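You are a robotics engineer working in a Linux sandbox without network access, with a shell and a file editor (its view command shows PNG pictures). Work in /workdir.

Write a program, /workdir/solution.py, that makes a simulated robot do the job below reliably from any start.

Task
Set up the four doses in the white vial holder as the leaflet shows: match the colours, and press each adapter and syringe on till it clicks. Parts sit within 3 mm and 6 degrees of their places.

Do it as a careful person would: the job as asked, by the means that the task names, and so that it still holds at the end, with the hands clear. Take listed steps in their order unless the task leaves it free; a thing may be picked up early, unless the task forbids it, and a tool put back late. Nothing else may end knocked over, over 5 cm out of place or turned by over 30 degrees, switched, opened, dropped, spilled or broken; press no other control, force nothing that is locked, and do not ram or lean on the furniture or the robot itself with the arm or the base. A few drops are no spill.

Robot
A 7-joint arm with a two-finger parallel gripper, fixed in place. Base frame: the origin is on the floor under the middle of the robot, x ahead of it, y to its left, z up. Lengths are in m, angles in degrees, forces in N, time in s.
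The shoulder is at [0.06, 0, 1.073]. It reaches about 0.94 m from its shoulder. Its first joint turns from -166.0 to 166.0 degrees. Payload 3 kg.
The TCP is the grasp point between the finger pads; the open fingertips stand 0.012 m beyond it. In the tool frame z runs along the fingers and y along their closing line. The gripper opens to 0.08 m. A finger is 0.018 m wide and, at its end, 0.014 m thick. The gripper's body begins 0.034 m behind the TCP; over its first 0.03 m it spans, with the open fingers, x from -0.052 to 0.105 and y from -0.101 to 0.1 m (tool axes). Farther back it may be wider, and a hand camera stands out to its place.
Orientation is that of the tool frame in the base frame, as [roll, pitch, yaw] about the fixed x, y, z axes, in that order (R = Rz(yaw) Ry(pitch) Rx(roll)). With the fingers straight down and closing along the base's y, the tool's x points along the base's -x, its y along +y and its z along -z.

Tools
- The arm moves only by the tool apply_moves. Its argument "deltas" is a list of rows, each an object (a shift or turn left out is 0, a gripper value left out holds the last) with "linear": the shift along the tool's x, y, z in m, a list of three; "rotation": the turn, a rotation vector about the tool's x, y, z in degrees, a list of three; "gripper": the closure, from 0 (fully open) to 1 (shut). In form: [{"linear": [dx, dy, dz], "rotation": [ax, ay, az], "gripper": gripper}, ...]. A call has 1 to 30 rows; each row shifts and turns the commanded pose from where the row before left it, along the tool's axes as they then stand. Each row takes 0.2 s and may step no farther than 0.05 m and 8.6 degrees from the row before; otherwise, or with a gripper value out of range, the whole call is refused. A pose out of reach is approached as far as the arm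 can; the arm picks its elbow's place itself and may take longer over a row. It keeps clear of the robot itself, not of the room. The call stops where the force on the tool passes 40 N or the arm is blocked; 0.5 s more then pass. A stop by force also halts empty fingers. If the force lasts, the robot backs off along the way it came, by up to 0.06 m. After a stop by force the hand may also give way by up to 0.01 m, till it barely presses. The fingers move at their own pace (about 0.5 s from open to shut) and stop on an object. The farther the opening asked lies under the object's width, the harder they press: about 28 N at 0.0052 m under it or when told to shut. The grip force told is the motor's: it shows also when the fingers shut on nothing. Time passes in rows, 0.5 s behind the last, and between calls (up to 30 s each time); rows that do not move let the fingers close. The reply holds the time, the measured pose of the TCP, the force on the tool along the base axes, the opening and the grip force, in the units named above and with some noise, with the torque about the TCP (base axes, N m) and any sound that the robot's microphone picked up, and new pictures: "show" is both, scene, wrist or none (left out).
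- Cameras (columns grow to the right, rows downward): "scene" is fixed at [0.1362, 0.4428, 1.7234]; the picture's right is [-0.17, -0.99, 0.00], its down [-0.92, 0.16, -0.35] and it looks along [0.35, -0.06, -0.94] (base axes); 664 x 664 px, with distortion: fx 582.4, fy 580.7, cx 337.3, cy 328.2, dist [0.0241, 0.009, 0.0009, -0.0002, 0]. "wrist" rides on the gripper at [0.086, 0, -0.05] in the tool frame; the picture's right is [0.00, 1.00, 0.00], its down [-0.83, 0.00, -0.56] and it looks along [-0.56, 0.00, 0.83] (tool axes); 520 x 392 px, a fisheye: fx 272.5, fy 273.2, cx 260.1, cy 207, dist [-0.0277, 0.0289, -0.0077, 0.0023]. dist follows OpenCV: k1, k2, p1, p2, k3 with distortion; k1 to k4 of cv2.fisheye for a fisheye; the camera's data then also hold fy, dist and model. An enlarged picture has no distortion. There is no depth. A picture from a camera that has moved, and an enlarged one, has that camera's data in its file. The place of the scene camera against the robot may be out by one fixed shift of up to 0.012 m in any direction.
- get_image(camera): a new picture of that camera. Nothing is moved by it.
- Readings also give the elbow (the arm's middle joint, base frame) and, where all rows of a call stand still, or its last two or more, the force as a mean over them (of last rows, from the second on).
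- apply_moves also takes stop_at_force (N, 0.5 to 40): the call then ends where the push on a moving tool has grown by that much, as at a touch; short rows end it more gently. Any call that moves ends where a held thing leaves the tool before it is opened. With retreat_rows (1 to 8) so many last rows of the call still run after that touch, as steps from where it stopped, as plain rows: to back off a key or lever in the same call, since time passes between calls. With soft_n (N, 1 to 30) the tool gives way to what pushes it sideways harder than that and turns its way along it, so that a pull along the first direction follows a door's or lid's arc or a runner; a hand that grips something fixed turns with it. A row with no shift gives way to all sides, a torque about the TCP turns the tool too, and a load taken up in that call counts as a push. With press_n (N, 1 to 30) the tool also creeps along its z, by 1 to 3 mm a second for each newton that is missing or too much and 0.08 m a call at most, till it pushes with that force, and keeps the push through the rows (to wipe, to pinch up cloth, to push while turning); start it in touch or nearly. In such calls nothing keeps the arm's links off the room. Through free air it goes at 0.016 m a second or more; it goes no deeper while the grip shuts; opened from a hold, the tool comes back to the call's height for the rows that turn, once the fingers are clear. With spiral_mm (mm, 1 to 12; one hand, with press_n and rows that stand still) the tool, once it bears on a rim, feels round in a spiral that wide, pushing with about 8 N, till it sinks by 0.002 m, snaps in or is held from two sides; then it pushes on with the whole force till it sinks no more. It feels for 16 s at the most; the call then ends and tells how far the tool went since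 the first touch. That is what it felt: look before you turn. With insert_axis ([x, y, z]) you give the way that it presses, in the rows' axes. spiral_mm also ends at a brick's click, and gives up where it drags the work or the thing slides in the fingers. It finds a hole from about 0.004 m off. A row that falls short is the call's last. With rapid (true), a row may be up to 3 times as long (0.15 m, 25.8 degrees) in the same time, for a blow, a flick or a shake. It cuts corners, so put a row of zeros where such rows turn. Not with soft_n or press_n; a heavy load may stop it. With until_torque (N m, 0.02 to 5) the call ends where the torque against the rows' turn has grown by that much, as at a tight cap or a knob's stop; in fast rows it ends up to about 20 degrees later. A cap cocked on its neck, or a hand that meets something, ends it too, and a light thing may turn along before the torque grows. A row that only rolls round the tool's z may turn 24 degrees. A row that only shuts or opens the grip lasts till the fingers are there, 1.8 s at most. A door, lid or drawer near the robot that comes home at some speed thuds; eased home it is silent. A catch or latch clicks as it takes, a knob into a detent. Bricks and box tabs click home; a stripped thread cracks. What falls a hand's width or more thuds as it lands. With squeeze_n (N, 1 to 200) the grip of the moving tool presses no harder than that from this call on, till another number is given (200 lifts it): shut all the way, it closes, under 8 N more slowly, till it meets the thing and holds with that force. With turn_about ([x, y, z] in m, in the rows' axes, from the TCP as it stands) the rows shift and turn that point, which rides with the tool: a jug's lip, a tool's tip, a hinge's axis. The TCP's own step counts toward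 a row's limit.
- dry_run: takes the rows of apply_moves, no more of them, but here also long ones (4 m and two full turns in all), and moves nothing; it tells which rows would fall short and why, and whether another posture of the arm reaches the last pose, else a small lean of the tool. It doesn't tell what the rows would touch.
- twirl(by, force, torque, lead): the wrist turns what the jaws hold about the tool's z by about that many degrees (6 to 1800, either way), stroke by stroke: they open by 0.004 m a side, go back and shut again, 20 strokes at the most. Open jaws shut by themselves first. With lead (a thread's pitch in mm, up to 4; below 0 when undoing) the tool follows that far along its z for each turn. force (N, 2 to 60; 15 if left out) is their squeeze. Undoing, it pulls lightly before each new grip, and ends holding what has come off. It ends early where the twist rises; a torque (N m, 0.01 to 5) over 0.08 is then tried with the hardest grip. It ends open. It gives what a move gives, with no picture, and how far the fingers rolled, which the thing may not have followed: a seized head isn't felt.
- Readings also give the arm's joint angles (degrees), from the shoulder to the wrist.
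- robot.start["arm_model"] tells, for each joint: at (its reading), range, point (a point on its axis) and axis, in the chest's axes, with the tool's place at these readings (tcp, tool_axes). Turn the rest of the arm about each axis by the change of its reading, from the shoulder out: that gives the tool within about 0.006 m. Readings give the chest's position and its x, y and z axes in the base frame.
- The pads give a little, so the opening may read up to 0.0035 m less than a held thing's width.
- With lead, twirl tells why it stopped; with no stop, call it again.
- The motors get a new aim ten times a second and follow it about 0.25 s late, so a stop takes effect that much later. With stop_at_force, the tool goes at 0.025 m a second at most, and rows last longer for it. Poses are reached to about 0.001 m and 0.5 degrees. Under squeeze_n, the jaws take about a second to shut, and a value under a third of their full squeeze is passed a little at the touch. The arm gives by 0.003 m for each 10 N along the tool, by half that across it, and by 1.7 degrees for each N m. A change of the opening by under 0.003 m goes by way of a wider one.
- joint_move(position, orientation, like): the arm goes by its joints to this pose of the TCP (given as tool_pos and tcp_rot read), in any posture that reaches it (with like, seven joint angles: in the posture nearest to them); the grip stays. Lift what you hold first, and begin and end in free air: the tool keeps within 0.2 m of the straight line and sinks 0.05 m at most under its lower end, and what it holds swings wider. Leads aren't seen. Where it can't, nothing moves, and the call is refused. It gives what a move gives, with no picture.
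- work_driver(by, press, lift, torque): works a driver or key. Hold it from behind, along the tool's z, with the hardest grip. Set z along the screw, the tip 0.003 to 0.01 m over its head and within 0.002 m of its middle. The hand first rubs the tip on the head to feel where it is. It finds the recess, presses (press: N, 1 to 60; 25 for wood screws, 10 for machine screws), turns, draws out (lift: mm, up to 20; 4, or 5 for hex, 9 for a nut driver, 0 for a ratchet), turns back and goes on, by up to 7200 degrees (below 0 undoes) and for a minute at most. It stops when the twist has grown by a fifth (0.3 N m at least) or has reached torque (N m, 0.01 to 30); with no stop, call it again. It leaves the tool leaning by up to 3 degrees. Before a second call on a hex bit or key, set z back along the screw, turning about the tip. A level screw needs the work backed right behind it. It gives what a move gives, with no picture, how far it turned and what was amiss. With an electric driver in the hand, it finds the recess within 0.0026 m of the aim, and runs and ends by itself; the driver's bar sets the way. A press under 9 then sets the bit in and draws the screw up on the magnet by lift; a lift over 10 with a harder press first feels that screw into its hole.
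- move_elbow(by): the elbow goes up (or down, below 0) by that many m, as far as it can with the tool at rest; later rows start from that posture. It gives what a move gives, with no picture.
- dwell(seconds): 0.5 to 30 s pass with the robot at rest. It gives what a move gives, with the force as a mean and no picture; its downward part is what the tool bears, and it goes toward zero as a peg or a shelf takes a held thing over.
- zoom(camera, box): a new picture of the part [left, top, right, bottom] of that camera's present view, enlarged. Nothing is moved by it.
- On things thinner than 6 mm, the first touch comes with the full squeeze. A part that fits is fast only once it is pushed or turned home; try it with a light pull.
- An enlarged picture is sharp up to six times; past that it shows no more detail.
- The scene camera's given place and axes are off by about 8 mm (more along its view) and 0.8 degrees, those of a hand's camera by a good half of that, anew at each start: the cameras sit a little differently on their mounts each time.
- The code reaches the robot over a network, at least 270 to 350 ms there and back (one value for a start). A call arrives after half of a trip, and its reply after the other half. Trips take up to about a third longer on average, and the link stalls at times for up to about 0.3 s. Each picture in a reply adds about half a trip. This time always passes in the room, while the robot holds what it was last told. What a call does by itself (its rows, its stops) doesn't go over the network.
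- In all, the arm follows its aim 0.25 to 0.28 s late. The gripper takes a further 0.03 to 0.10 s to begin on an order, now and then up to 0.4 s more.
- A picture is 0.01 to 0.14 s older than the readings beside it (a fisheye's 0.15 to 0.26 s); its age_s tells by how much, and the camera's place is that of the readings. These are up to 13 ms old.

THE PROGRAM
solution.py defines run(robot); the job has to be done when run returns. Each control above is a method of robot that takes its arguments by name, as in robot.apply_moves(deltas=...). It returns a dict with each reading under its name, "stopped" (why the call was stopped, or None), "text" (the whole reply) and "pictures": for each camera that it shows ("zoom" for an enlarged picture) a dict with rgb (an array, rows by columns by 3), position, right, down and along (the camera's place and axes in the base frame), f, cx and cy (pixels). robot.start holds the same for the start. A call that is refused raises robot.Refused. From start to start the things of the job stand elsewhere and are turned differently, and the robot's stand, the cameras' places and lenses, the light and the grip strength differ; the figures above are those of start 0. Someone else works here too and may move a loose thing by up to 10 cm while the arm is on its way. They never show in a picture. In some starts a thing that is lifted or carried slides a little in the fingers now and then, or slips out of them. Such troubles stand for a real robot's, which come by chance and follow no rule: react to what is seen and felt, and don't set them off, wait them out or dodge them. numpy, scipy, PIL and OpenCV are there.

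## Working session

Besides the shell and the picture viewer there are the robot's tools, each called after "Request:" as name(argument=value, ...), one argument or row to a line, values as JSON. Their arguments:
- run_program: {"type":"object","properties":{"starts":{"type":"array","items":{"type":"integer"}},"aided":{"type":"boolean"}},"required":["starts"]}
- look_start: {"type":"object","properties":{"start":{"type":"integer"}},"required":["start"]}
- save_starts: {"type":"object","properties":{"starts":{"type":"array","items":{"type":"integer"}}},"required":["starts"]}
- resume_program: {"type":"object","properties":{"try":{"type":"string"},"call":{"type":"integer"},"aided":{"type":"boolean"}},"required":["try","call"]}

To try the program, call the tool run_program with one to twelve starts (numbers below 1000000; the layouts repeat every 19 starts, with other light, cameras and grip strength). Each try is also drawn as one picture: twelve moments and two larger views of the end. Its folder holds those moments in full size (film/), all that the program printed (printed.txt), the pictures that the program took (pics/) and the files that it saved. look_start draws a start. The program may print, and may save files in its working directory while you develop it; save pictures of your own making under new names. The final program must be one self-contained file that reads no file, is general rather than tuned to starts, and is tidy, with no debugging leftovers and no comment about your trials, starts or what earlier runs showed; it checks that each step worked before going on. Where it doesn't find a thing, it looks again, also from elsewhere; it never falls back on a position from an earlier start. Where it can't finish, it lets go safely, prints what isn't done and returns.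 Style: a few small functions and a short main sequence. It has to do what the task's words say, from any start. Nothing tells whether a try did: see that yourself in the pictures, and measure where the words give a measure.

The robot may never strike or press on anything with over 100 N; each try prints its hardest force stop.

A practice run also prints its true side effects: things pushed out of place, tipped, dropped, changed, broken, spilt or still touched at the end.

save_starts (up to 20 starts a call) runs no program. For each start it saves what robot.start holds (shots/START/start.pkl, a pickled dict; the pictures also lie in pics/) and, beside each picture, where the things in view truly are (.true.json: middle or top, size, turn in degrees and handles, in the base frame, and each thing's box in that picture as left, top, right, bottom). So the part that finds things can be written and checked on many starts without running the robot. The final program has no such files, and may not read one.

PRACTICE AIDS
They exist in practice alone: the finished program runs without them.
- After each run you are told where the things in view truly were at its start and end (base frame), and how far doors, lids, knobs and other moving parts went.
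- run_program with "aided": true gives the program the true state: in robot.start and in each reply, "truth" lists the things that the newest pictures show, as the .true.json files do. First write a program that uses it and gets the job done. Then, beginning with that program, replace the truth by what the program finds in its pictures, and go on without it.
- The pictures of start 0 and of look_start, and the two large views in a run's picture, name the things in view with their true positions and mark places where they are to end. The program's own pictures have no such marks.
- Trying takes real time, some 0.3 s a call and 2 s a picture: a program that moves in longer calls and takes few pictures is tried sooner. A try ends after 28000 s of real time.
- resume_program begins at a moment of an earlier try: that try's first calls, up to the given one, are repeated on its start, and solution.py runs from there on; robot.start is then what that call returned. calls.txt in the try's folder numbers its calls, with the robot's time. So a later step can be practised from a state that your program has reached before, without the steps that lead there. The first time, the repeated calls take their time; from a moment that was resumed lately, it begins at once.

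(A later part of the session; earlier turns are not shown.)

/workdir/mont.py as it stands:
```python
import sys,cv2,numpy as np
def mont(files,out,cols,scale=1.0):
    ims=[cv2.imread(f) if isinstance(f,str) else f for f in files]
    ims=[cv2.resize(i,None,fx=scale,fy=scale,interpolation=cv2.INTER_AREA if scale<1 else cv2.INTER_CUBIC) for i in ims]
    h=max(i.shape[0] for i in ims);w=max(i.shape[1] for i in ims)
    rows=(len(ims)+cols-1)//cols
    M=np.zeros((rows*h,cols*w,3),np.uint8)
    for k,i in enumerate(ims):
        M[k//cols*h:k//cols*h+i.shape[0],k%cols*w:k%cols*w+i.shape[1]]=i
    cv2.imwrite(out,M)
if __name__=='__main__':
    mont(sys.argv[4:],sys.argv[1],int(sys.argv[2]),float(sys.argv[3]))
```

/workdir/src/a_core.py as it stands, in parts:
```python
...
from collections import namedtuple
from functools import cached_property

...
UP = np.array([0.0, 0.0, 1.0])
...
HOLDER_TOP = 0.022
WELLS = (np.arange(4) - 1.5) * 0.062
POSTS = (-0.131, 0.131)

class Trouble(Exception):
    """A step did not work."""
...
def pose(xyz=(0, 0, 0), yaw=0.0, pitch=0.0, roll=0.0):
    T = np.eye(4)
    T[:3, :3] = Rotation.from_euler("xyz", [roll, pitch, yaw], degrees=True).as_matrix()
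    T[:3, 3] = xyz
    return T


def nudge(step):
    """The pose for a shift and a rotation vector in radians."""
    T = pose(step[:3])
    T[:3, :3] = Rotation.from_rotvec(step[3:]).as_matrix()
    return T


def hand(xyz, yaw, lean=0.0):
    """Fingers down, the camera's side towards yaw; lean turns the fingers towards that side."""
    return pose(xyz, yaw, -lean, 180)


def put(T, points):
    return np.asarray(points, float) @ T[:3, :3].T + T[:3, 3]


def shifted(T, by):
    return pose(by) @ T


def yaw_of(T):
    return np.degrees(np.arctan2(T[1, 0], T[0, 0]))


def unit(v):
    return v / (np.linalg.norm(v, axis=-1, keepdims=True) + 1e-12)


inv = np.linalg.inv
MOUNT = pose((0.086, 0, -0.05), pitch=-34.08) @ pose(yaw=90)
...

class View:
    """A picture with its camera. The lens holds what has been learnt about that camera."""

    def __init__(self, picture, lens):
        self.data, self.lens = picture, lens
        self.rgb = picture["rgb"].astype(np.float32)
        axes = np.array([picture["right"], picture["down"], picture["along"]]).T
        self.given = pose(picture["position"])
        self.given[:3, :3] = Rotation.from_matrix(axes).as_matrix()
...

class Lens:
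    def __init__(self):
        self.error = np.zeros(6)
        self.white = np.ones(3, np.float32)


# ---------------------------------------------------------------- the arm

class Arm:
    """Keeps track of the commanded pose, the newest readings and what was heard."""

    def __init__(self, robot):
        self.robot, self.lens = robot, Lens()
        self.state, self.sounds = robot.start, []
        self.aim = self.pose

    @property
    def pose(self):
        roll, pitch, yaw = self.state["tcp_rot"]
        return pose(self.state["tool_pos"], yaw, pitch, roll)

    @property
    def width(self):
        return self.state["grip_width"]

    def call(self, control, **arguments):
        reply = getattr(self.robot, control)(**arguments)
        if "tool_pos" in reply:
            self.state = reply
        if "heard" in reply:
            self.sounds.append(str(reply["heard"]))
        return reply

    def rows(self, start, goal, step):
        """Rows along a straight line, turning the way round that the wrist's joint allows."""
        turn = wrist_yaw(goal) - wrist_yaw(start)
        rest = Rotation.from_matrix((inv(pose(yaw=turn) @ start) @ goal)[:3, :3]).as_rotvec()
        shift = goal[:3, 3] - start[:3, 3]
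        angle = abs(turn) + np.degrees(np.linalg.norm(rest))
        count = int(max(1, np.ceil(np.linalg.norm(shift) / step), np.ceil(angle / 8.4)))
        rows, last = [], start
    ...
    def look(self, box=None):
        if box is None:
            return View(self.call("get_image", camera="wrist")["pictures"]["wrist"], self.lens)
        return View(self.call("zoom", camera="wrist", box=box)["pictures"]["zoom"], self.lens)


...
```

View /workdir/tmp/m.png

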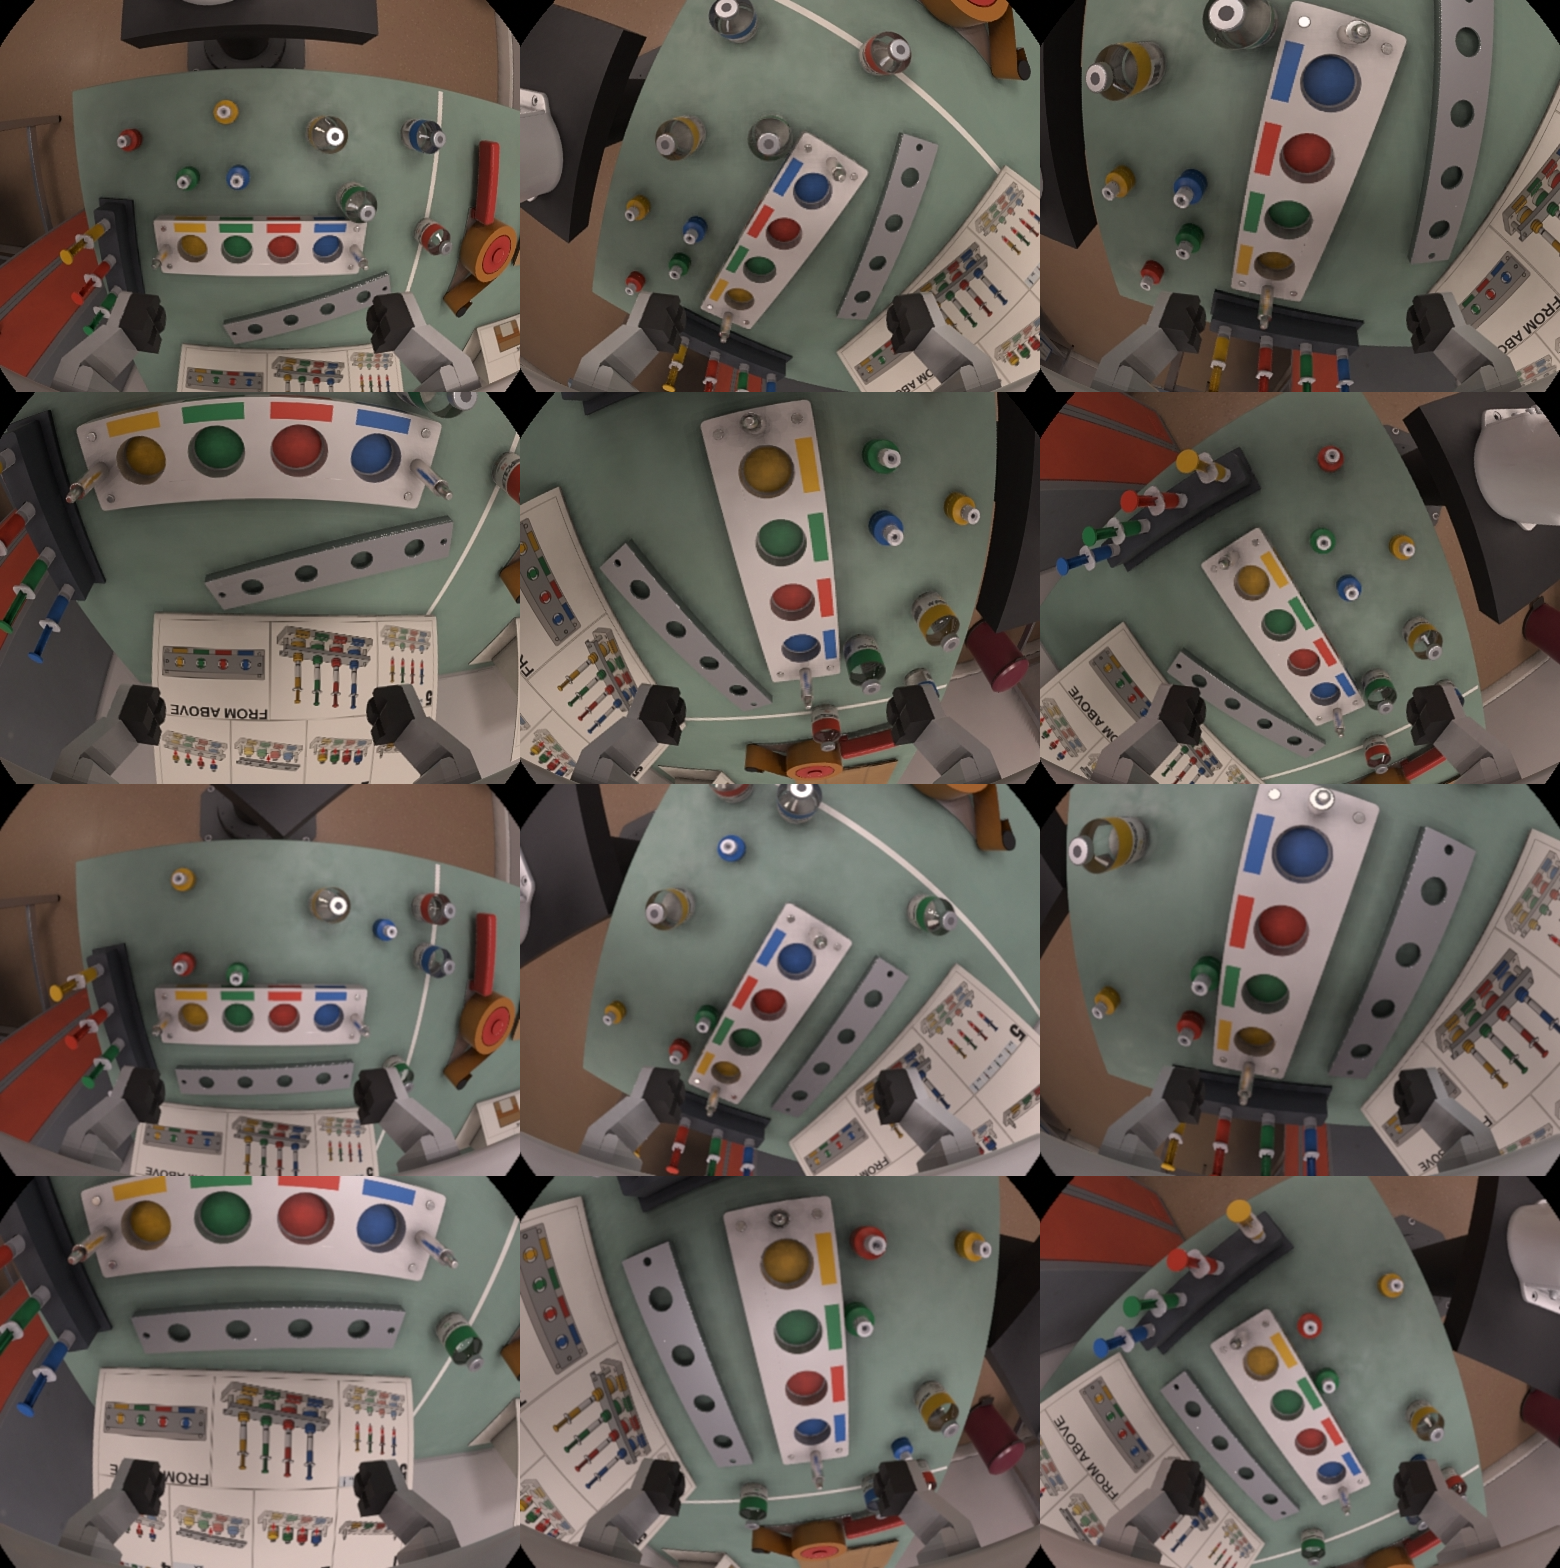

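```bash
cd /workdir && python3 - <<'EOF'
s=open('src/a_core.py').read()
old=s[s.index("class View:"):s.index("# ---------------------------------------------------------------- the arm")]
new='''class Lens:
    """What has been learnt about a camera: its mounting error, its white and the four colours."""

    def __init__(self):
        self.error, self.white, self.colours = np.zeros(6), None, None


class View:
    """A picture with its camera, and maps of what shows in it."""

    def __init__(self, picture, lens):
        self.data, self.lens = picture, lens
        axes = np.array([picture["right"], picture["down"], picture["along"]]).T
        self.given = pose(picture["position"])
        self.given[:3, :3] = Rotation.from_matrix(axes).as_matrix()

    @property
    def camera(self):
        return self.given @ nudge(self.lens.error)

    @property
    def tool(self):
        return self.given @ inv(MOUNT)

    @cached_property
    def rgb(self):
        rgb = self.data["rgb"].astype(np.float32)
        return rgb / (np.percentile(rgb.min(2), 97) if self.lens.white is None else self.lens.white)

    @cached_property
    def pale(self):
        return np.minimum(self.rgb.min(2), 1.1)

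    @cached_property
    def vivid(self):
        return np.ptp(self.rgb, axis=2) / (self.rgb.max(2) + 0.05)

    @cached_property
    def tints(self):
        """For each of the four colours, how much each pixel is like it (0 to 1)."""
        hue, maps = chroma(cv2.GaussianBlur(self.rgb, (0, 0), 0.7)), []
        for colour in self.lens.colours:
            strength = hue @ colour / (colour @ colour)
            match = unit(hue) @ unit(colour)
            maps.append(np.clip(strength / 0.3 - 1.1, 0, 1) * np.clip((match - 0.88) / 0.07, 0, 1))
        return maps

    def project(self, points):
        d = self.data
        x, y, z = np.moveaxis(put(inv(self.camera), points), -1, 0)
        centre = np.array([d["cx"], d["cy"]])
        if d.get("model") == "fisheye":
            r = np.hypot(x, y) + 1e-12
            angle = np.minimum(np.arctan2(r, z), 1.5)
            gain, centre = angle * np.polyval([*d["dist"][::-1], 1], angle ** 2) / r, centre - 0.5
        else:
            gain = 1 / np.maximum(z, 1e-3)
            if "dist" in d:
                gain = gain * np.polyval([d["dist"][1], d["dist"][0], 1], (x * x + y * y) * gain ** 2)
        return np.stack([x * gain * d["f"], y * gain * d.get("fy", d["f"])], -1) + centre

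    def sample(self, image, points):
        """The image's values where these points show; NaN outside the picture."""
        return pixels(image, self.project(points))


def pixels(image, at):
    return map_coordinates(image, [at[..., 1], at[..., 0]], order=1, cval=np.nan)


def chroma(rgb):
    level = np.log(rgb + 0.04)
    return level - level.mean(-1, keepdims=True)


'''
s=s.replace(old,new)
open('src/a_core.py','w').write(s)
EOF
cat > src/b_sight.py <<'EOF'


# ---------------------------------------------------------------- matching shapes

def grid(frame, half, pitch):
    """A square of points in the frame's x-y plane."""
    line = np.arange(-round(half / pitch), round(half / pitch) + 1) * pitch
    x, y = np.meshgrid(line, line)
    return put(frame, np.stack([x, y, 0 * x], -1))


def mean_over(image, mask):
    return cv2.filter2D(image.astype(np.float32), -1, (mask / mask.sum()).astype(np.float32))


def best_pose(layers, frame, reach, pitch, yaws):
    """Slides and turns a flat shape round the frame; returns the best score and its pose.

    Each layer is a function that gives a map's values at points and one that gives the shape's weights.
    """
    points = grid(frame, reach + 0.17, pitch)
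    near = np.abs(put(inv(frame), points)).max(-1) <= reach
    images = [values(points).astype(np.float32) for values, _ in layers]
    best = (-np.inf, frame)
    for yaw in yaws:
        u, v, _ = np.moveaxis(grid(pose(yaw=-yaw), 0.17, pitch), -1, 0)
        score = sum(cv2.filter2D(np.nan_to_num(image), -1, weights(u, v).astype(np.float32))
                    for image, (_, weights) in zip(images, layers))
        at = np.unravel_index(np.where(near, score, -np.inf).argmax(), score.shape)
        if score[at] > best[0]:
            best = (score[at], pose(points[at], yaw_of(frame) + yaw))
    return best


def contrast(plus, *minus):
    return plus / plus.sum() - sum(mask / mask.sum() for mask in minus) / len(minus)


def circle(centre, radius, count=32):
    """Points and directions of an outline; the brighter side lies outside, or inside if radius < 0."""
    angle = np.arange(count) * 2 * np.pi / count
    out = np.stack([np.cos(angle), np.sin(angle), 0 * angle], 1)
    return np.hstack([centre + radius * out, np.cross(out, UP)])


def rectangle(centre, length, breadth, counts=(8, 3)):
    sides = []
    for out in np.array([[0, 1, 0], [0, -1, 0], [1, 0, 0], [-1, 0, 0]]):
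        along = np.cross(out, UP)
        for part in np.linspace(-0.8, 0.8, counts[abs(out[0])]):
            sides.append([*(centre + (out + part * along) * [length / 2, breadth / 2, 0]), *along])
    return np.array(sides)


def edges(view, image, T, outline, reach):
    """Seeks the outline, set at pose T, up to reach to either side; returns a measure of misfit.

    The measure takes a new pose and gives each edge point's distance from it, in m at the thing.
    """
    points = put(T, outline[:, :3])
    at = view.project(points)
    along = unit(view.project(put(T, outline[:, :3] + 1e-4 * outline[:, 3:])) - at)
    across = np.stack([along[:, 1], -along[:, 0]], 1)
    scale = view.data["f"] / np.linalg.norm(points - view.camera[:3, 3], axis=1).mean()
    steps = np.arange(-round(2 * reach * scale) - 5, round(2 * reach * scale) + 6) / 2
    line = at[:, None] + steps[:, None] * across[:, None]
    profile = np.mean([pixels(image, line + side * along[:, None]) for side in (-1, 0, 1)], 0)
    slope = gaussian_filter1d(profile, 1.6, axis=1, order=1, mode="nearest")
    peak = np.nan_to_num(slope)[:, 4:-4].argmax(1) + 4
    a, b, c = (slope[np.arange(len(peak)), peak + k] for k in (-1, 0, 1))
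    seen = (b > 0.008) & (b >= a) & (b >= c)
    offset = steps[peak] + 0.25 * (a - c) / np.minimum(a - 2 * b + c, -1e-9)
    found = at + offset[:, None] * across
    return lambda T: ((view.project(put(T, outline[:, :3])) - found) * across).sum(1)[seen] / scale


def solve(misfit, spread):
    """The robust best step, each of whose values is expected to lie within its spread."""
    spread = np.array(spread, float)
    fit = least_squares(lambda x: np.append(misfit(x * spread) / 2e-4, x), np.zeros(len(spread)),
                        loss="cauchy", diff_step=None)
    return fit.x * spread


# ---------------------------------------------------------------- the holder

def holder_shape(u, v):
    """Masks of the holder's coloured parts, of its white top and of the table round it."""
    du = np.where(np.abs(u) < 0.124, np.abs(u % 0.062 - 0.031), 1)
    marks = [(np.hypot(du, v) < 0.015 + m) | ((du < 0.02 + m / 2) & (np.abs(v - LABEL) < 0.005 + m / 2))
             for m in (0, 0.008)]
    within = [(np.abs(u) < 0.145 + m) & (np.abs(v) < 0.042 + m) for m in (-0.002, 0.006, 0.018)]
    return marks[0], within[0] & ~marks[1], within[2] & ~within[1]


def spot_holder(view, frame, reach, pitch, yaws):
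    def weights(order):
        return lambda u, v: contrast(*(holder_shape(u, v)[k] for k in order))
    layers = [(lambda points: view.sample(view.pale, points + HOLDER_TOP * UP), weights((1, 0, 2))),
              (lambda points: view.sample(view.vivid, points + HOLDER_TOP * UP), weights((0, 1, 2)))]
    return best_pose(layers, frame, reach, pitch, yaws)


HOLDER_OUTLINE = np.vstack([circle([u, 0, HOLDER_TOP], 0.0215) for u in WELLS]
                           + [rectangle([u, LABEL, HOLDER_TOP], 0.0437, 0.0127) for u in WELLS])


def calibrate(views, holder):
    """Fits the holder's pose and the hand camera's mounting error to the pictures."""
    lens, flat = views[0].lens, [0.01, 0.01, 1e-9, 1e-9, 1e-9, 0.05]
    starts = [spot_holder(view, holder, 0.03, 0.002, range(-4, 5)) for view in views]
    pairs = [(view, T) for view, (score, T) in zip(views, starts) if score > 0.5]
    if len(pairs) < 4:
        raise Trouble("the holder was not seen well enough")
    for reach in (0.003, 0.0015, 0.001):
        misfits = [edges(view, view.pale, T, HOLDER_OUTLINE, reach) for view, T in pairs]

        def misfit(x):
            lens.error = x[6:]
            return np.concatenate([measure(holder @ nudge(x[:6])) for measure in misfits])
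        step = solve(misfit, flat + [0.004] * 3 + [0.007] * 3)
        rest = np.median(np.abs(misfit(step)))
        holder = holder @ nudge(step[:6])
        pairs = [(view, holder) for view, _ in pairs]
    if rest > 0.0004:
        raise Trouble("the pictures of the holder do not agree")
    return holder, rest


def learn_colours(views, holder):
    """Takes white from the holder's top and the four colours from its labels."""
    def colour(spots):
        points = put(holder, [(u, v, HOLDER_TOP) for u, v in spots])
        return np.array([np.nanmedian([view.sample(view.data["rgb"][..., k].astype(float), points)
                                       for view in views]) for k in range(3)], np.float32)
    lens = views[0].lens
    lens.white = colour([(u, v) for u in (-0.062, 0, 0.062) for v in (-0.015, 0, 0.015, 0.03)])
    lens.colours = [chroma(colour([(u + du, LABEL) for du in (-0.012, 0, 0.012)]) / lens.white) for u in WELLS]
EOF
sed -i 's/^POSTS = (-0.131, 0.131)/POSTS = (-0.131, 0.131)\nLABEL = -0.0319/' src/a_core.py
cat > dev.py <<'EOF'
import pickle,time,sys,glob
exec(''.join(open(f).read() for f in sorted(glob.glob('/workdir/src/[a-s]_*.py'))))
np.set_printoptions(suppress=True,precision=2,linewidth=200)
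def save(fn,im): cv2.imwrite(fn,np.ascontiguousarray(im[...,::-1]))
from mont import mont
EOF
cat > t7.py <<'EOF'
from dev import *
for s in (3,8,13):
    D=pickle.load(open(f'runs/010_start{s}/log.pkl','rb'))
    for kind in (0,1):
        lens=Lens();V=[View(l['pics'][kind],lens) for l in D['log']]
        t=time.time();H,rest=calibrate(V,D['H']);learn_colours(V,H)
        print(s,kind,H[:3,3]*1000,round(yaw_of(H),2),lens.error[:3]*1000,np.degrees(lens.error[3:]),round(rest*1000,3),round(time.time()-t,1))
    print(lens.white,np.array(lens.colours).round(2).tolist())
EOF
python3 t7.py
```

```text
3 0 [350.84 436.14 740.  ] -45.01 [ 3.11 -3.73  4.21] [-0.11  0.34  0.39] 0.124 4.6
3 1 [350.88 436.15 740.  ] -45.06 [ 3.04 -4.01  4.45] [-0.19  0.37  0.44] 0.112 4.4
[185.24 170.84 166.63] [[-0.46000000834465027, 0.0, 0.46000000834465027], [0.6299999952316284, -0.23999999463558197, -0.38999998569488525], [-0.28999999165534973, 0.3199999928474426, -0.029999999329447746], [0.44999998807907104, 0.23000000417232513, -0.6800000071525574]]
8 0 [456.23  60.87 740.  ] -89.97 [-2.11 -0.79  5.11] [ 0.11 -0.35 -0.26] 0.11 4.7
8 1 [456.25  60.88 740.  ] -89.98 [-2.03 -0.92  5.3 ] [ 0.06 -0.35 -0.27] 0.119 4.9
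[169.87 153.03 145.83] [[-0.4699999988079071, -0.009999999776482582, 0.4699999988079071], [0.6600000262260437, -0.25, -0.4099999964237213], [-0.38999998569488525, 0.4099999964237213, -0.019999999552965164], [0.47999998927116394, 0.23999999463558197, -0.7200000286102295]]
13 0 [351.62 364.44 740.  ] -44.94 [-0.25  0.56 -2.9 ] [-0.01  0.26 -0.33] 0.176 5.2
13 1 [351.64 364.51 740.  ] -45.02 [-0.17  0.37 -2.65] [-0.07  0.25 -0.25] 0.129 5.0
[187.93 171.01 170.61] [[-0.47999998927116394, 0.0, 0.4699999988079071], [0.6499999761581421, -0.23999999463558197, -0.4000000059604645], [-0.33000001311302185, 0.3700000047683716, -0.03999999910593033], [0.5199999809265137, 0.2800000011920929, -0.800000011920929]]
```

```bash
cd /workdir && cat > src/c_parts.py <<'EOF'


# ---------------------------------------------------------------- the loose parts

def ring_mean(view, image, points, pitch, height, radii):
    """For each point, the map's mean over a ring round it at that height; NaN if out of sight."""
    inner, outer = radii
    radius = np.linalg.norm(grid(pose(), outer + pitch, pitch), axis=-1)
    ring = np.clip((outer - radius) / pitch + 0.5, 0, 1) * np.clip((radius - inner) / pitch + 0.5 + (inner == 0), 0, 1)
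    values = view.sample(image, points + height * UP)
    return np.where(np.isnan(values), np.nan, mean_over(np.nan_to_num(values), ring))


def evidence(view, kind, points, pitch):
    """How much the picture looks as if a part stood at each point: by its top, and by each colour."""
    def mean(image, height, *radii):
        return ring_mean(view, image, points, pitch, height, radii)
    if kind == "vial":
        rim, hole = mean(view.pale, 0.0685, 0.0055, 0.009), mean(view.pale, 0.0685, 0, 0.0035)
        top = (rim - hole) / (rim + hole + 0.1) / 0.25
        hues = [(mean(t, 0.0375, 0.018, 0.021) - mean(t, 0.0375, 0.03, 0.034)) / 0.35 for t in view.tints]
    elif kind == "adapter":
        rim, hole = mean(view.pale, 0.034, 0.0048, 0.007), mean(view.pale, 0.034, 0, 0.003)
        top = (rim - np.maximum(hole, mean(view.pale, 0.034, 0.009, 0.012))) / 0.25
        hues = [(mean(t, 0.018, 0.009, 0.0135) - mean(t, 0.018, 0.019, 0.023)) / 0.5 for t in view.tints]
    else:
        top = (mean(view.pale, 0.0915, 0.007, 0.011) - mean(view.pale, 0.0915, 0.017, 0.021)) / 0.15
        hues = [(mean(t, 0.13, 0, 0.008) - mean(t, 0.13, 0.011, 0.015)) / 0.7 for t in view.tints]
    return np.array([top] + hues)


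def spot_parts(views, kind, frame, reach, pitch=0.002):
    """For each colour, the best score and place of a part that stands on the frame's plane."""
    points = grid(frame, reach + 0.03, pitch)
    signs = np.nan_to_num([evidence(view, kind, points, pitch) for view in views])
    signs = np.sort(np.tanh(np.maximum(signs, 0)), axis=0)[-max(2, len(views) // 2):].mean(0)
    near = np.abs(put(inv(frame), points)).max(-1) <= reach
    scores = np.sqrt(signs[0] * signs[1:]) * near
    return [(score.max(), points[np.unravel_index(score.argmax(), score.shape)], score) for score in scores]
EOF
cat > t8.py <<'EOF'
from dev import *
COL=['blue','red','green','yellow']
def truth_of(tr,kind,c):
    n={'vial':'%s band vial','adapter':'%s vial adapter','syringe':'%s band syringe'}[kind]%c
    return [t for t in tr if t['name']==n]
for s in (3,8,13):
    D=pickle.load(open(f'runs/010_start{s}/log.pkl','rb'))
    tr=D['log'][0]['truth']+D['truth']
    lens=Lens();V=[View(l['pics'][0],lens) for l in D['log']]
    H,rest=calibrate(V,D['H']);learn_colours(V,H);V=[View(v.data,lens) for v in V]
    for kind in('vial','adapter','syringe'):
        t=time.time();F=shifted(H,UP*(0.006 if kind=='syringe' else 0))
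        R=spot_parts(V,kind,F,0.36);G=grid(F,0.39,0.002);out=[]
        for c,(sc,p,M) in zip(COL,R):
            T=truth_of(tr,kind,c)
            sec=np.where(np.linalg.norm(G-p,axis=-1)>0.02,M,0).max()
            out.append('%.2f/%.2f %s'%(sc,sec,((p-T[0]['centre'])[:2]*1000).round() if T else '?'))
        print(s,kind,out,round(time.time()-t,1))
EOF
python3 t8.py
```

```text
3 vial ['0.77/0.73 [-18.  86.]', '0.83/0.79 [170.  28.]', '0.86/0.78 [ 144. -252.]', '0.71/0.68 [ 259. -221.]'] 5.4
3 adapter ['0.89/0.38 [ 0. -1.]', '0.90/0.35 [-1. -1.]', '0.87/0.32 [-2. -1.]', '0.88/0.41 [-0.  0.]'] 3.7
3 syringe ['0.72/0.52 [-3.  1.]', '0.73/0.51 [-3.  2.]', '0.74/0.55 [-1.  0.]', '0.77/0.55 [-1.  3.]'] 3.3
8 vial ['0.80/0.70 [ 143. -117.]', '0.81/0.79 [   2. -216.]', '0.86/0.76 [  53. -159.]', '0.81/0.79 [-1.  1.]'] 4.3
8 adapter ['0.91/0.40 [-1. -0.]', '0.80/0.48 [0. 2.]', '0.90/0.42 [-1. -0.]', '0.88/0.47 [0. 2.]'] 3.9
8 syringe ['0.71/0.53 [-3.  3.]', '0.63/0.50 [1. 2.]', '0.83/0.58 [-3.  2.]', '0.85/0.47 [-2.  3.]'] 3.3
13 vial ['0.78/0.70 [162. -55.]', '0.78/0.75 [239. -30.]', '0.80/0.76 [ 106. -269.]', '0.75/0.74 [ 1. -1.]'] 4.3
13 adapter ['0.70/0.40 [ 1. -1.]', '0.86/0.37 [-0. -1.]', '0.86/0.39 [ 0. -2.]', '0.81/0.41 [0. 0.]'] 4.2
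13 syringe ['0.72/0.52 [-2.  0.]', '0.69/0.52 [-1. -0.]', '0.74/0.58 [-1. -1.]', '0.81/0.46 [-1.  1.]'] 3.6
```

```bash
cd /workdir && cat > t9.py <<'EOF'
from dev import *
COL=['blue','red','green','yellow']
def truth_of(tr,kind,c):
    n={'vial':'%s band vial','adapter':'%s vial adapter','syringe':'%s band syringe'}[kind]%c
    return [t for t in tr if t['name']==n]
def ortho(v,c,half,res):
    G=grid(pose(c),half,res)[::-1]
    return (np.clip(np.nan_to_num(np.stack([v.sample(v.rgb[...,k],G) for k in range(3)],-1))*200,0,255)).astype(np.uint8)[...,::-1]
ims=[]
for s in (3,13):
    D=pickle.load(open(f'runs/010_start{s}/log.pkl','rb'))
    tr=D['log'][0]['truth']+D['truth']
    lens=Lens();V=[View(l['pics'][0],lens) for l in D['log']]
    H,rest=calibrate(V,D['H']);learn_colours(V,H);V=[View(v.data,lens) for v in V]
    for c in COL:
        p=truth_of(tr,'vial',c)[0]['centre']
        for z in (0.0685,0.0375):
            for v in V:
                im=np.ascontiguousarray(ortho(v,(p[0],p[1],0.74+z),0.032,0.0005))
                cv2.circle(im,(64,64),20 if z>0.05 else 42,(255,0,255),1)
                ims.append(im)
mont(ims,'tmp/m.png',12,1.0)
EOF
python3 t9.py
```

```text
(no output)
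```

View /workdir/tmp/m.png

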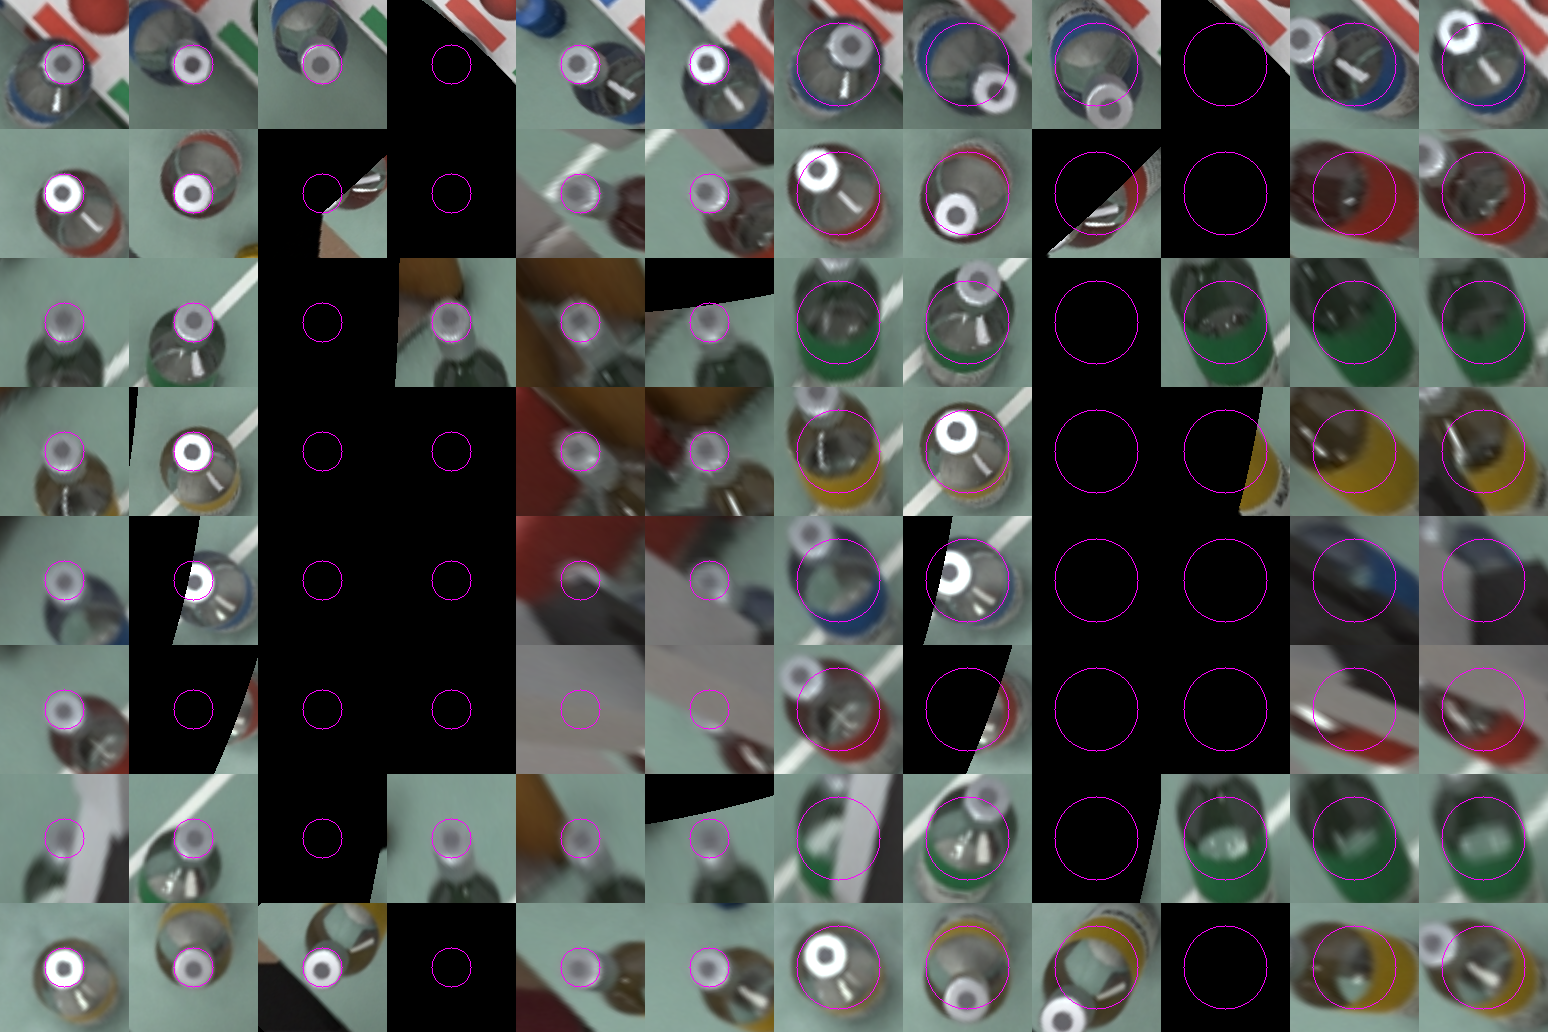

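```bash
cd /workdir && python3 - <<'EOF'
s=open('src/a_core.py').read()
s=s.replace('''    def __init__(self, picture, lens):
        self.data, self.lens = picture, lens
''','''    def __init__(self, picture, lens, opening=None):
        self.data, self.lens, self.opening = picture, lens, opening
''')
s=s.replace('''        """The image's values where these points show; NaN outside the picture."""
        return pixels(image, self.project(points))
''','''        """The image's values where these points show; NaN outside the picture."""
        return pixels(image, self.project(points))

    def hidden(self, points):
        """Which points lie behind the fingers."""
        if self.opening is None:
            return np.zeros(points.shape[:-1], bool)
        x, y, z = np.moveaxis(put(inv(self.tool), points) - MOUNT[:3, 3], -1, 0)
        part = -0.077 / np.minimum(x, -1e-6)
        return (part < 1) & (part * z < 0.064) & (part * np.abs(y) > 0.38 * self.opening)
''')
s=s.replace('''self.call("get_image", camera="wrist")["pictures"]["wrist"], self.lens)''','''self.call("get_image", camera="wrist")["pictures"]["wrist"], self.lens, self.width)''')
s=s.replace('''["pictures"]["zoom"], self.lens)''','''["pictures"]["zoom"], self.lens, self.width)''')
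open('src/a_core.py','w').write(s)
EOF
cat > src/c_parts.py <<'EOF'


# ---------------------------------------------------------------- the loose parts

def evidence(view, kind, points, pitch):
    """How much the picture looks as if a part stood at each point: by its top, and by each colour."""
    @cache
    def shows(height, out=0.0, angle=0):
        side = put(pose(yaw=angle), unit((view.camera[:3, 3] - points) * [1, 1, 0]))
        spots = points + height * UP + out * side
        return np.where(view.hidden(spots)[..., None], -9, view.project(spots))

    def ring(image, height, inner, outer):
        radius = np.linalg.norm(grid(pose(), outer + pitch, pitch), axis=-1)
        mask = np.clip(np.minimum(outer - radius, radius - (inner or -1)) / pitch + 0.5, 0, 1)
        values = pixels(image, shows(height))
        return mean_over(np.nan_to_num(values), mask) + 0 * values

    def front(image, height, out):
        return np.mean([pixels(image, shows(height, out, angle)) for angle in (-45, 0, 45)], 0)

    if kind == "vial":
        rim, hole = ring(view.pale, 0.0685, 0.0055, 0.009), ring(view.pale, 0.0685, 0, 0.003)
        top = np.minimum((rim - hole) / 0.12, (0.25 - ring(view.vivid, 0.0685, 0, 0.009)) / 0.1)
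        hues = [(front(t, 0.0375, 0.021) - np.maximum(front(t, 0.015, 0.021), front(t, 0.0685, 0.006))) / 0.5
                for t in view.tints]
    elif kind == "adapter":
        rim, hole = ring(view.pale, 0.034, 0.0048, 0.007), ring(view.pale, 0.034, 0, 0.003)
        top = (rim - np.maximum(hole, ring(view.pale, 0.034, 0.009, 0.012))) / 0.15
        hues = [(front(t, 0.018, 0.012) - ring(t, 0.018, 0.02, 0.024)) / 0.6 for t in view.tints]
    else:
        top = (ring(view.pale, 0.0915, 0.007, 0.011) - ring(view.pale, 0.0915, 0.017, 0.021)) / 0.12
        hues = [(ring(t, 0.13, 0, 0.008) - ring(t, 0.13, 0.011, 0.015)) / 0.7 for t in view.tints]
    return np.clip([top] + hues, -0.3, 1)


def spot_parts(views, kind, frame, reach, pitch=0.002):
    """For each colour, the best score and place of a part that stands on the frame's plane."""
    points = grid(frame, reach + 0.03, pitch)
    signs = np.array([evidence(view, kind, points, pitch) for view in views])
    signs = np.maximum(np.nansum(signs, 0), 0) / (np.isfinite(signs).sum(0) + 0.7)
    near = np.abs(put(inv(frame), points)).max(-1) <= reach
    scores = np.sqrt(signs[0] * signs[1:]) * near
    return [(score.max(), points[np.unravel_index(score.argmax(), score.shape)], score) for score in scores]
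EOF
sed -i 's/^from functools import cached_property/from functools import cache, cached_property/' src/a_core.py
sed -i "s/V=\[View(v.data,lens) for v in V\]/V=[View(v.data,lens,0.08) for v in V]/" t8.py && python3 t8.py
```

```text
3 vial ['0.87/0.60 [-3.  0.]', '0.74/0.56 [ 0. -0.]', '0.85/0.56 [-0.  0.]', '0.81/0.52 [-0.  1.]'] 10.0
3 adapter ['0.87/0.25 [ 0. -1.]', '0.88/0.33 [-1. -1.]', '0.88/0.20 [-2. -1.]', '0.88/0.32 [-0.  0.]'] 4.6
3 syringe ['0.71/0.48 [-4. -0.]', '0.61/0.42 [-2.  1.]', '0.71/0.35 [-4.  0.]', '0.74/0.49 [0. 1.]'] 2.5
8 vial ['0.72/0.60 [1. 1.]', '0.85/0.57 [0. 2.]', '0.56/0.55 [ 347. -203.]', '0.80/0.62 [-3.  1.]'] 9.7
8 adapter ['0.88/0.38 [-3. -0.]', '0.77/0.36 [-2.  2.]', '0.88/0.33 [-1.  2.]', '0.88/0.41 [-2.  2.]'] 4.8
8 syringe ['0.69/0.55 [-3.  3.]', '0.69/0.51 [-3.  2.]', '0.73/0.68 [-3.  4.]', '0.77/0.53 [-2.  3.]'] 2.3
13 vial ['0.63/0.45 [ 1. -1.]', '0.59/0.55 [-3. -1.]', '0.80/0.53 [ 1. -1.]', '0.79/0.54 [ 1. -1.]'] 9.2
13 adapter ['0.77/0.34 [-0. -2.]', '0.83/0.31 [-0. -1.]', '0.88/0.24 [-1. -1.]', '0.88/0.31 [0. 0.]'] 4.8
13 syringe ['0.79/0.63 [-3. -1.]', '0.63/0.43 [-2.  1.]', '0.71/0.32 [-3. -2.]', '0.74/0.36 [ 0. -0.]'] 2.5
```

```bash
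cd /workdir && cat > t8.py <<'EOF'
from dev import *
COL=['blue','red','green','yellow']
def truth_of(tr,kind,c):
    n={'vial':'%s band vial','adapter':'%s vial adapter','syringe':'%s band syringe'}[kind]%c
    return [t for t in tr if t['name']==n]
kinds=sys.argv[1:] or ('vial','adapter','syringe')
for s in (3,8,13):
    D=pickle.load(open(f'runs/010_start{s}/log.pkl','rb'))
    tr=D['log'][0]['truth']+D['truth']
    lens=Lens();V=[View(l['pics'][0],lens) for l in D['log']]
    H,rest=calibrate(V,D['H']);learn_colours(V,H);V=[View(v.data,lens,0.08) for v in V]
    for kind in kinds:
        t=time.time();F=shifted(H,UP*(0.006 if kind=='syringe' else 0))
        R=spot_parts(V,kind,F,0.36);G=grid(F,0.39,0.002);out=[]
        E=np.array([evidence(v,kind,G,0.002) for v in V])
        for k,(c,(sc,p,M)) in enumerate(zip(COL,R)):
            T=truth_of(tr,kind,c)
            if not T: continue
            d=np.linalg.norm((G-T[0]['centre'])[...,:2],axis=-1)
            a=np.unravel_index(np.where(d<0.004,M,-1).argmax(),M.shape);b=np.unravel_index(np.where(d>0.02,M,-1).argmax(),M.shape)
            print(s,kind,c,'true %.2f'%M[a],E[:,0,a[0],a[1]].round(1),E[:,k+1,a[0],a[1]].round(1),'false %.2f'%M[b],(put(inv(H),G[b])[:2]*1000).round(),E[:,0,b[0],b[1]].round(1),E[:,k+1,b[0],b[1]].round(1))
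EOF
python3 t8.py vial syringe | sed 's/  */ /g'
```

```text
3 vial blue true 0.87 [ 1. 1. 1. nan 1. 1.] [0.9 1. 1. nan 1. 1. ] false 0.60 [-14. 310.] [nan nan nan 0.5 0.8 nan] [nan nan nan 1. 1. nan]
3 vial red true 0.74 [ 1. 1. nan nan nan nan] [ 1. 1. nan nan nan nan] false 0.56 [ 16. 314.] [nan nan nan 0.8 0.3 nan] [nan nan nan 1. 1. nan]
3 vial green true 0.85 [nan 1. nan 1. 1. 1.] [nan 1. nan 1. 1. 1.] false 0.56 [ 52. 320.] [nan nan nan 1. nan nan] [nan nan nan 0.9 nan nan]
3 vial yellow true 0.81 [ 1. 1. nan nan 1. 1.] [1. 0.6 nan nan 1. 1. ] false 0.52 [-336. 120.] [ nan -0.3 nan 1. 0.7 nan] [nan 0.6 nan 1. 1. nan]
3 syringe blue true 0.69 [nan nan 1. 1. nan 1.] [nan nan nan nan nan 1.] false 0.48 [208. 20.] [nan 0.6 1. nan nan 0.4] [nan nan nan nan nan 0.7]
3 syringe red true 0.61 [ 1. nan 1. nan nan 1.] [0.4 nan nan nan nan 0.9] false 0.42 [234. -2.] [1. 0.6 0.3 nan nan 0.9] [nan nan nan nan nan 0.5]
3 syringe green true 0.71 [ 1. 1. 1. nan nan 1.] [nan nan nan nan nan 1.] false 0.35 [82. -4.] [-0.1 0.6 0.6 0.5 1. 1. ] [ nan -0. 0.4 0. 0.9 -0. ]
3 syringe yellow true 0.74 [ 1. nan nan nan nan 1.] [ 1. nan nan nan nan 1.] false 0.49 [-322. 26.] [nan 0.9 nan nan 0.8 nan] [nan 0.7 nan nan nan nan]
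8 vial blue true 0.72 [ 1. 1. nan nan nan nan] [1. 0.9 nan nan nan nan] false 0.60 [ 14. 276.] [nan nan nan 0.7 0.7 nan] [nan nan nan 0.9 1. nan]
8 vial red true 0.85 [ 1. 1. nan nan 1. 1.] [ 1. 1. nan nan 1. 1.] false 0.57 [ 44. 274.] [nan nan nan 0.3 0.9 nan] [1. nan nan 0.8 0.8 nan]
8 vial green true 0.54 [ 1. 1. 1. -0.1 nan 1. ] [ 1. 0. 0. nan nan 1.] false 0.56 [ 80. 278.] [nan nan nan 1. nan nan] [0.4 nan nan 1. nan nan]
8 vial yellow true 0.80 [ 1. 1. 1. nan 1. 1.] [0.1 1. 1. nan 1. 1. ] false 0.62 [-52. 258.] [ 1. nan 1. 1. nan nan] [0.5 nan 0.7 0.5 nan nan]
8 syringe blue true 0.69 [nan nan 1. 1. nan 1.] [nan nan nan nan nan 1.] false 0.55 [204. 66.] [nan 1. 1. 1. nan 0.9] [nan nan nan -0. nan 1.]
8 syringe red true 0.69 [nan 1. 1. nan nan 1.] [nan nan nan nan nan 1.] false 0.51 [306. -30.] [0.2 nan 1. nan nan 0.9] [0.8 nan nan nan nan nan]
8 syringe green true 0.73 [nan nan 1. 1. nan 1.] [nan nan nan 0.9 nan 0.8] false 0.68 [202. 24.] [nan 1. 1. 1. nan 1.] [nan nan nan nan nan 0.9]
8 syringe yellow true 0.77 [ 1. nan 1. nan nan 1.] [ 1. nan nan nan nan 1.] false 0.53 [-326. 16.] [nan 0.7 nan nan 1. nan] [nan 0.8 nan nan nan nan]
13 vial blue true 0.63 [ 1. 1. nan nan nan nan] [1. 0.4 nan nan nan nan] false 0.45 [-82. 356.] [nan nan nan 1. nan nan] [nan nan nan 0.6 nan nan]
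13 vial red true 0.59 [ 1. nan nan nan nan nan] [ 1. nan nan nan nan nan] false 0.55 [-34. 220.] [1. nan 1. 1. 0.2 nan] [0.4 nan 0.6 0.6 0.5 nan]
13 vial green true 0.80 [nan 1. nan 1. 0.8 0.8] [nan 1. nan 1. 1. 1.] false 0.53 [ -6. 228.] [1. nan 1. 1. 0.5 nan] [0.3 nan 0.5 0.4 0.6 nan]
13 vial yellow true 0.79 [ 1. 1. 1. nan 1. 1.] [ 0. 1. 1. nan 1. 1.] false 0.54 [-358. 124.] [nan 1. nan nan 0.1 nan] [nan 1. nan nan 1. nan]
13 syringe blue true 0.79 [nan 1. 1. 1. nan 1.] [nan nan nan 1. nan 1.] false 0.63 [190. 44.] [nan 1. 1. 0.7 nan 0.9] [nan nan nan nan nan 0.9]
13 syringe red true 0.63 [ 1. 1. 1. nan nan 1.] [0.3 nan nan nan nan 1. ] false 0.43 [324. -8.] [0.1 nan 0.6 nan nan 0.7] [0.8 nan nan nan nan nan]
13 syringe green true 0.71 [nan 1. 1. 1. nan 1.] [nan nan nan nan nan 1.] false 0.32 [-52. -24.] [ 1. 0.8 1. -0.3 0.5 -0. ] [-0. 1. 0.5 -0. -0. 0. ]
13 syringe yellow true 0.74 [ 1. nan nan nan nan 1.] [ 1. nan nan nan nan 1.] false 0.36 [-236. -66.] [0.2 1. nan nan 1. nan] [0.6 nan nan nan 0. nan]
```

```bash
cd /workdir && cat > t10.py <<'EOF'
from dev import *
import matplotlib
D=pickle.load(open(f'runs/010_start3/log.pkl','rb'));pic=D['log'][0]['pics'][0]
def fake(T):
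    C=T@MOUNT;d=dict(pic);d.update(position=C[:3,3],right=C[:3,0],down=C[:3,1],along=C[:3,2]);return View(d,Lens(),0.08)
S=[(0,-0.10,0.30,-90,15),(-0.16,-0.10,0.30,-90,20),(-0.18,0.06,0.30,-130,15),(-0.03,0,0.17,-165,0),(0,0.03,0.2,-90,-15),(0.04,0,0.19,-10,0),(0.12,0.05,0.32,-30,25),(0.2,0.06,0.32,-90,20),(0.18,-0.10,0.32,-90,20)]
ims=[]
for h in (0.034,0.0685,0.136):
    G=grid(pose((0,0,h)),0.4,0.002)[::-1];n=0
    for u,v,z,y,l in S:
        V=fake(hand((u,v,z),y,l));at=V.project(G)
        d=V.camera[:3,3]-G;steep=d[...,2]/np.linalg.norm(d,axis=-1)>np.cos(np.radians(55))
        n=n+((at[...,0]>10)&(at[...,0]<510)&(at[...,1]>10)&(at[...,1]<382)&~V.hidden(G)&(np.linalg.norm(at-[260,207],axis=-1)<290)&steep)
    pal=np.array([[0,0,0],[0,0,255],[0,140,255],[0,255,255],[0,200,0]]+[[200,200,0]]*10,np.uint8)
    im=np.ascontiguousarray(pal[n])
    box={0.034:(-241,264,-211,106),0.0685:(-258,108,-230,188),0.136:(186,236,-188,158)}[h]
    cv2.rectangle(im,(200+box[0]//2,200-box[2]//2),(200+box[1]//2,200-box[3]//2),(255,255,255),1)
    ims.append(im)
mont(ims,'tmp/m.png',3,1.0)
EOF
sed -i '/import matplotlib/d' t10.py; python3 t10.py
```

```text
(no output)
```

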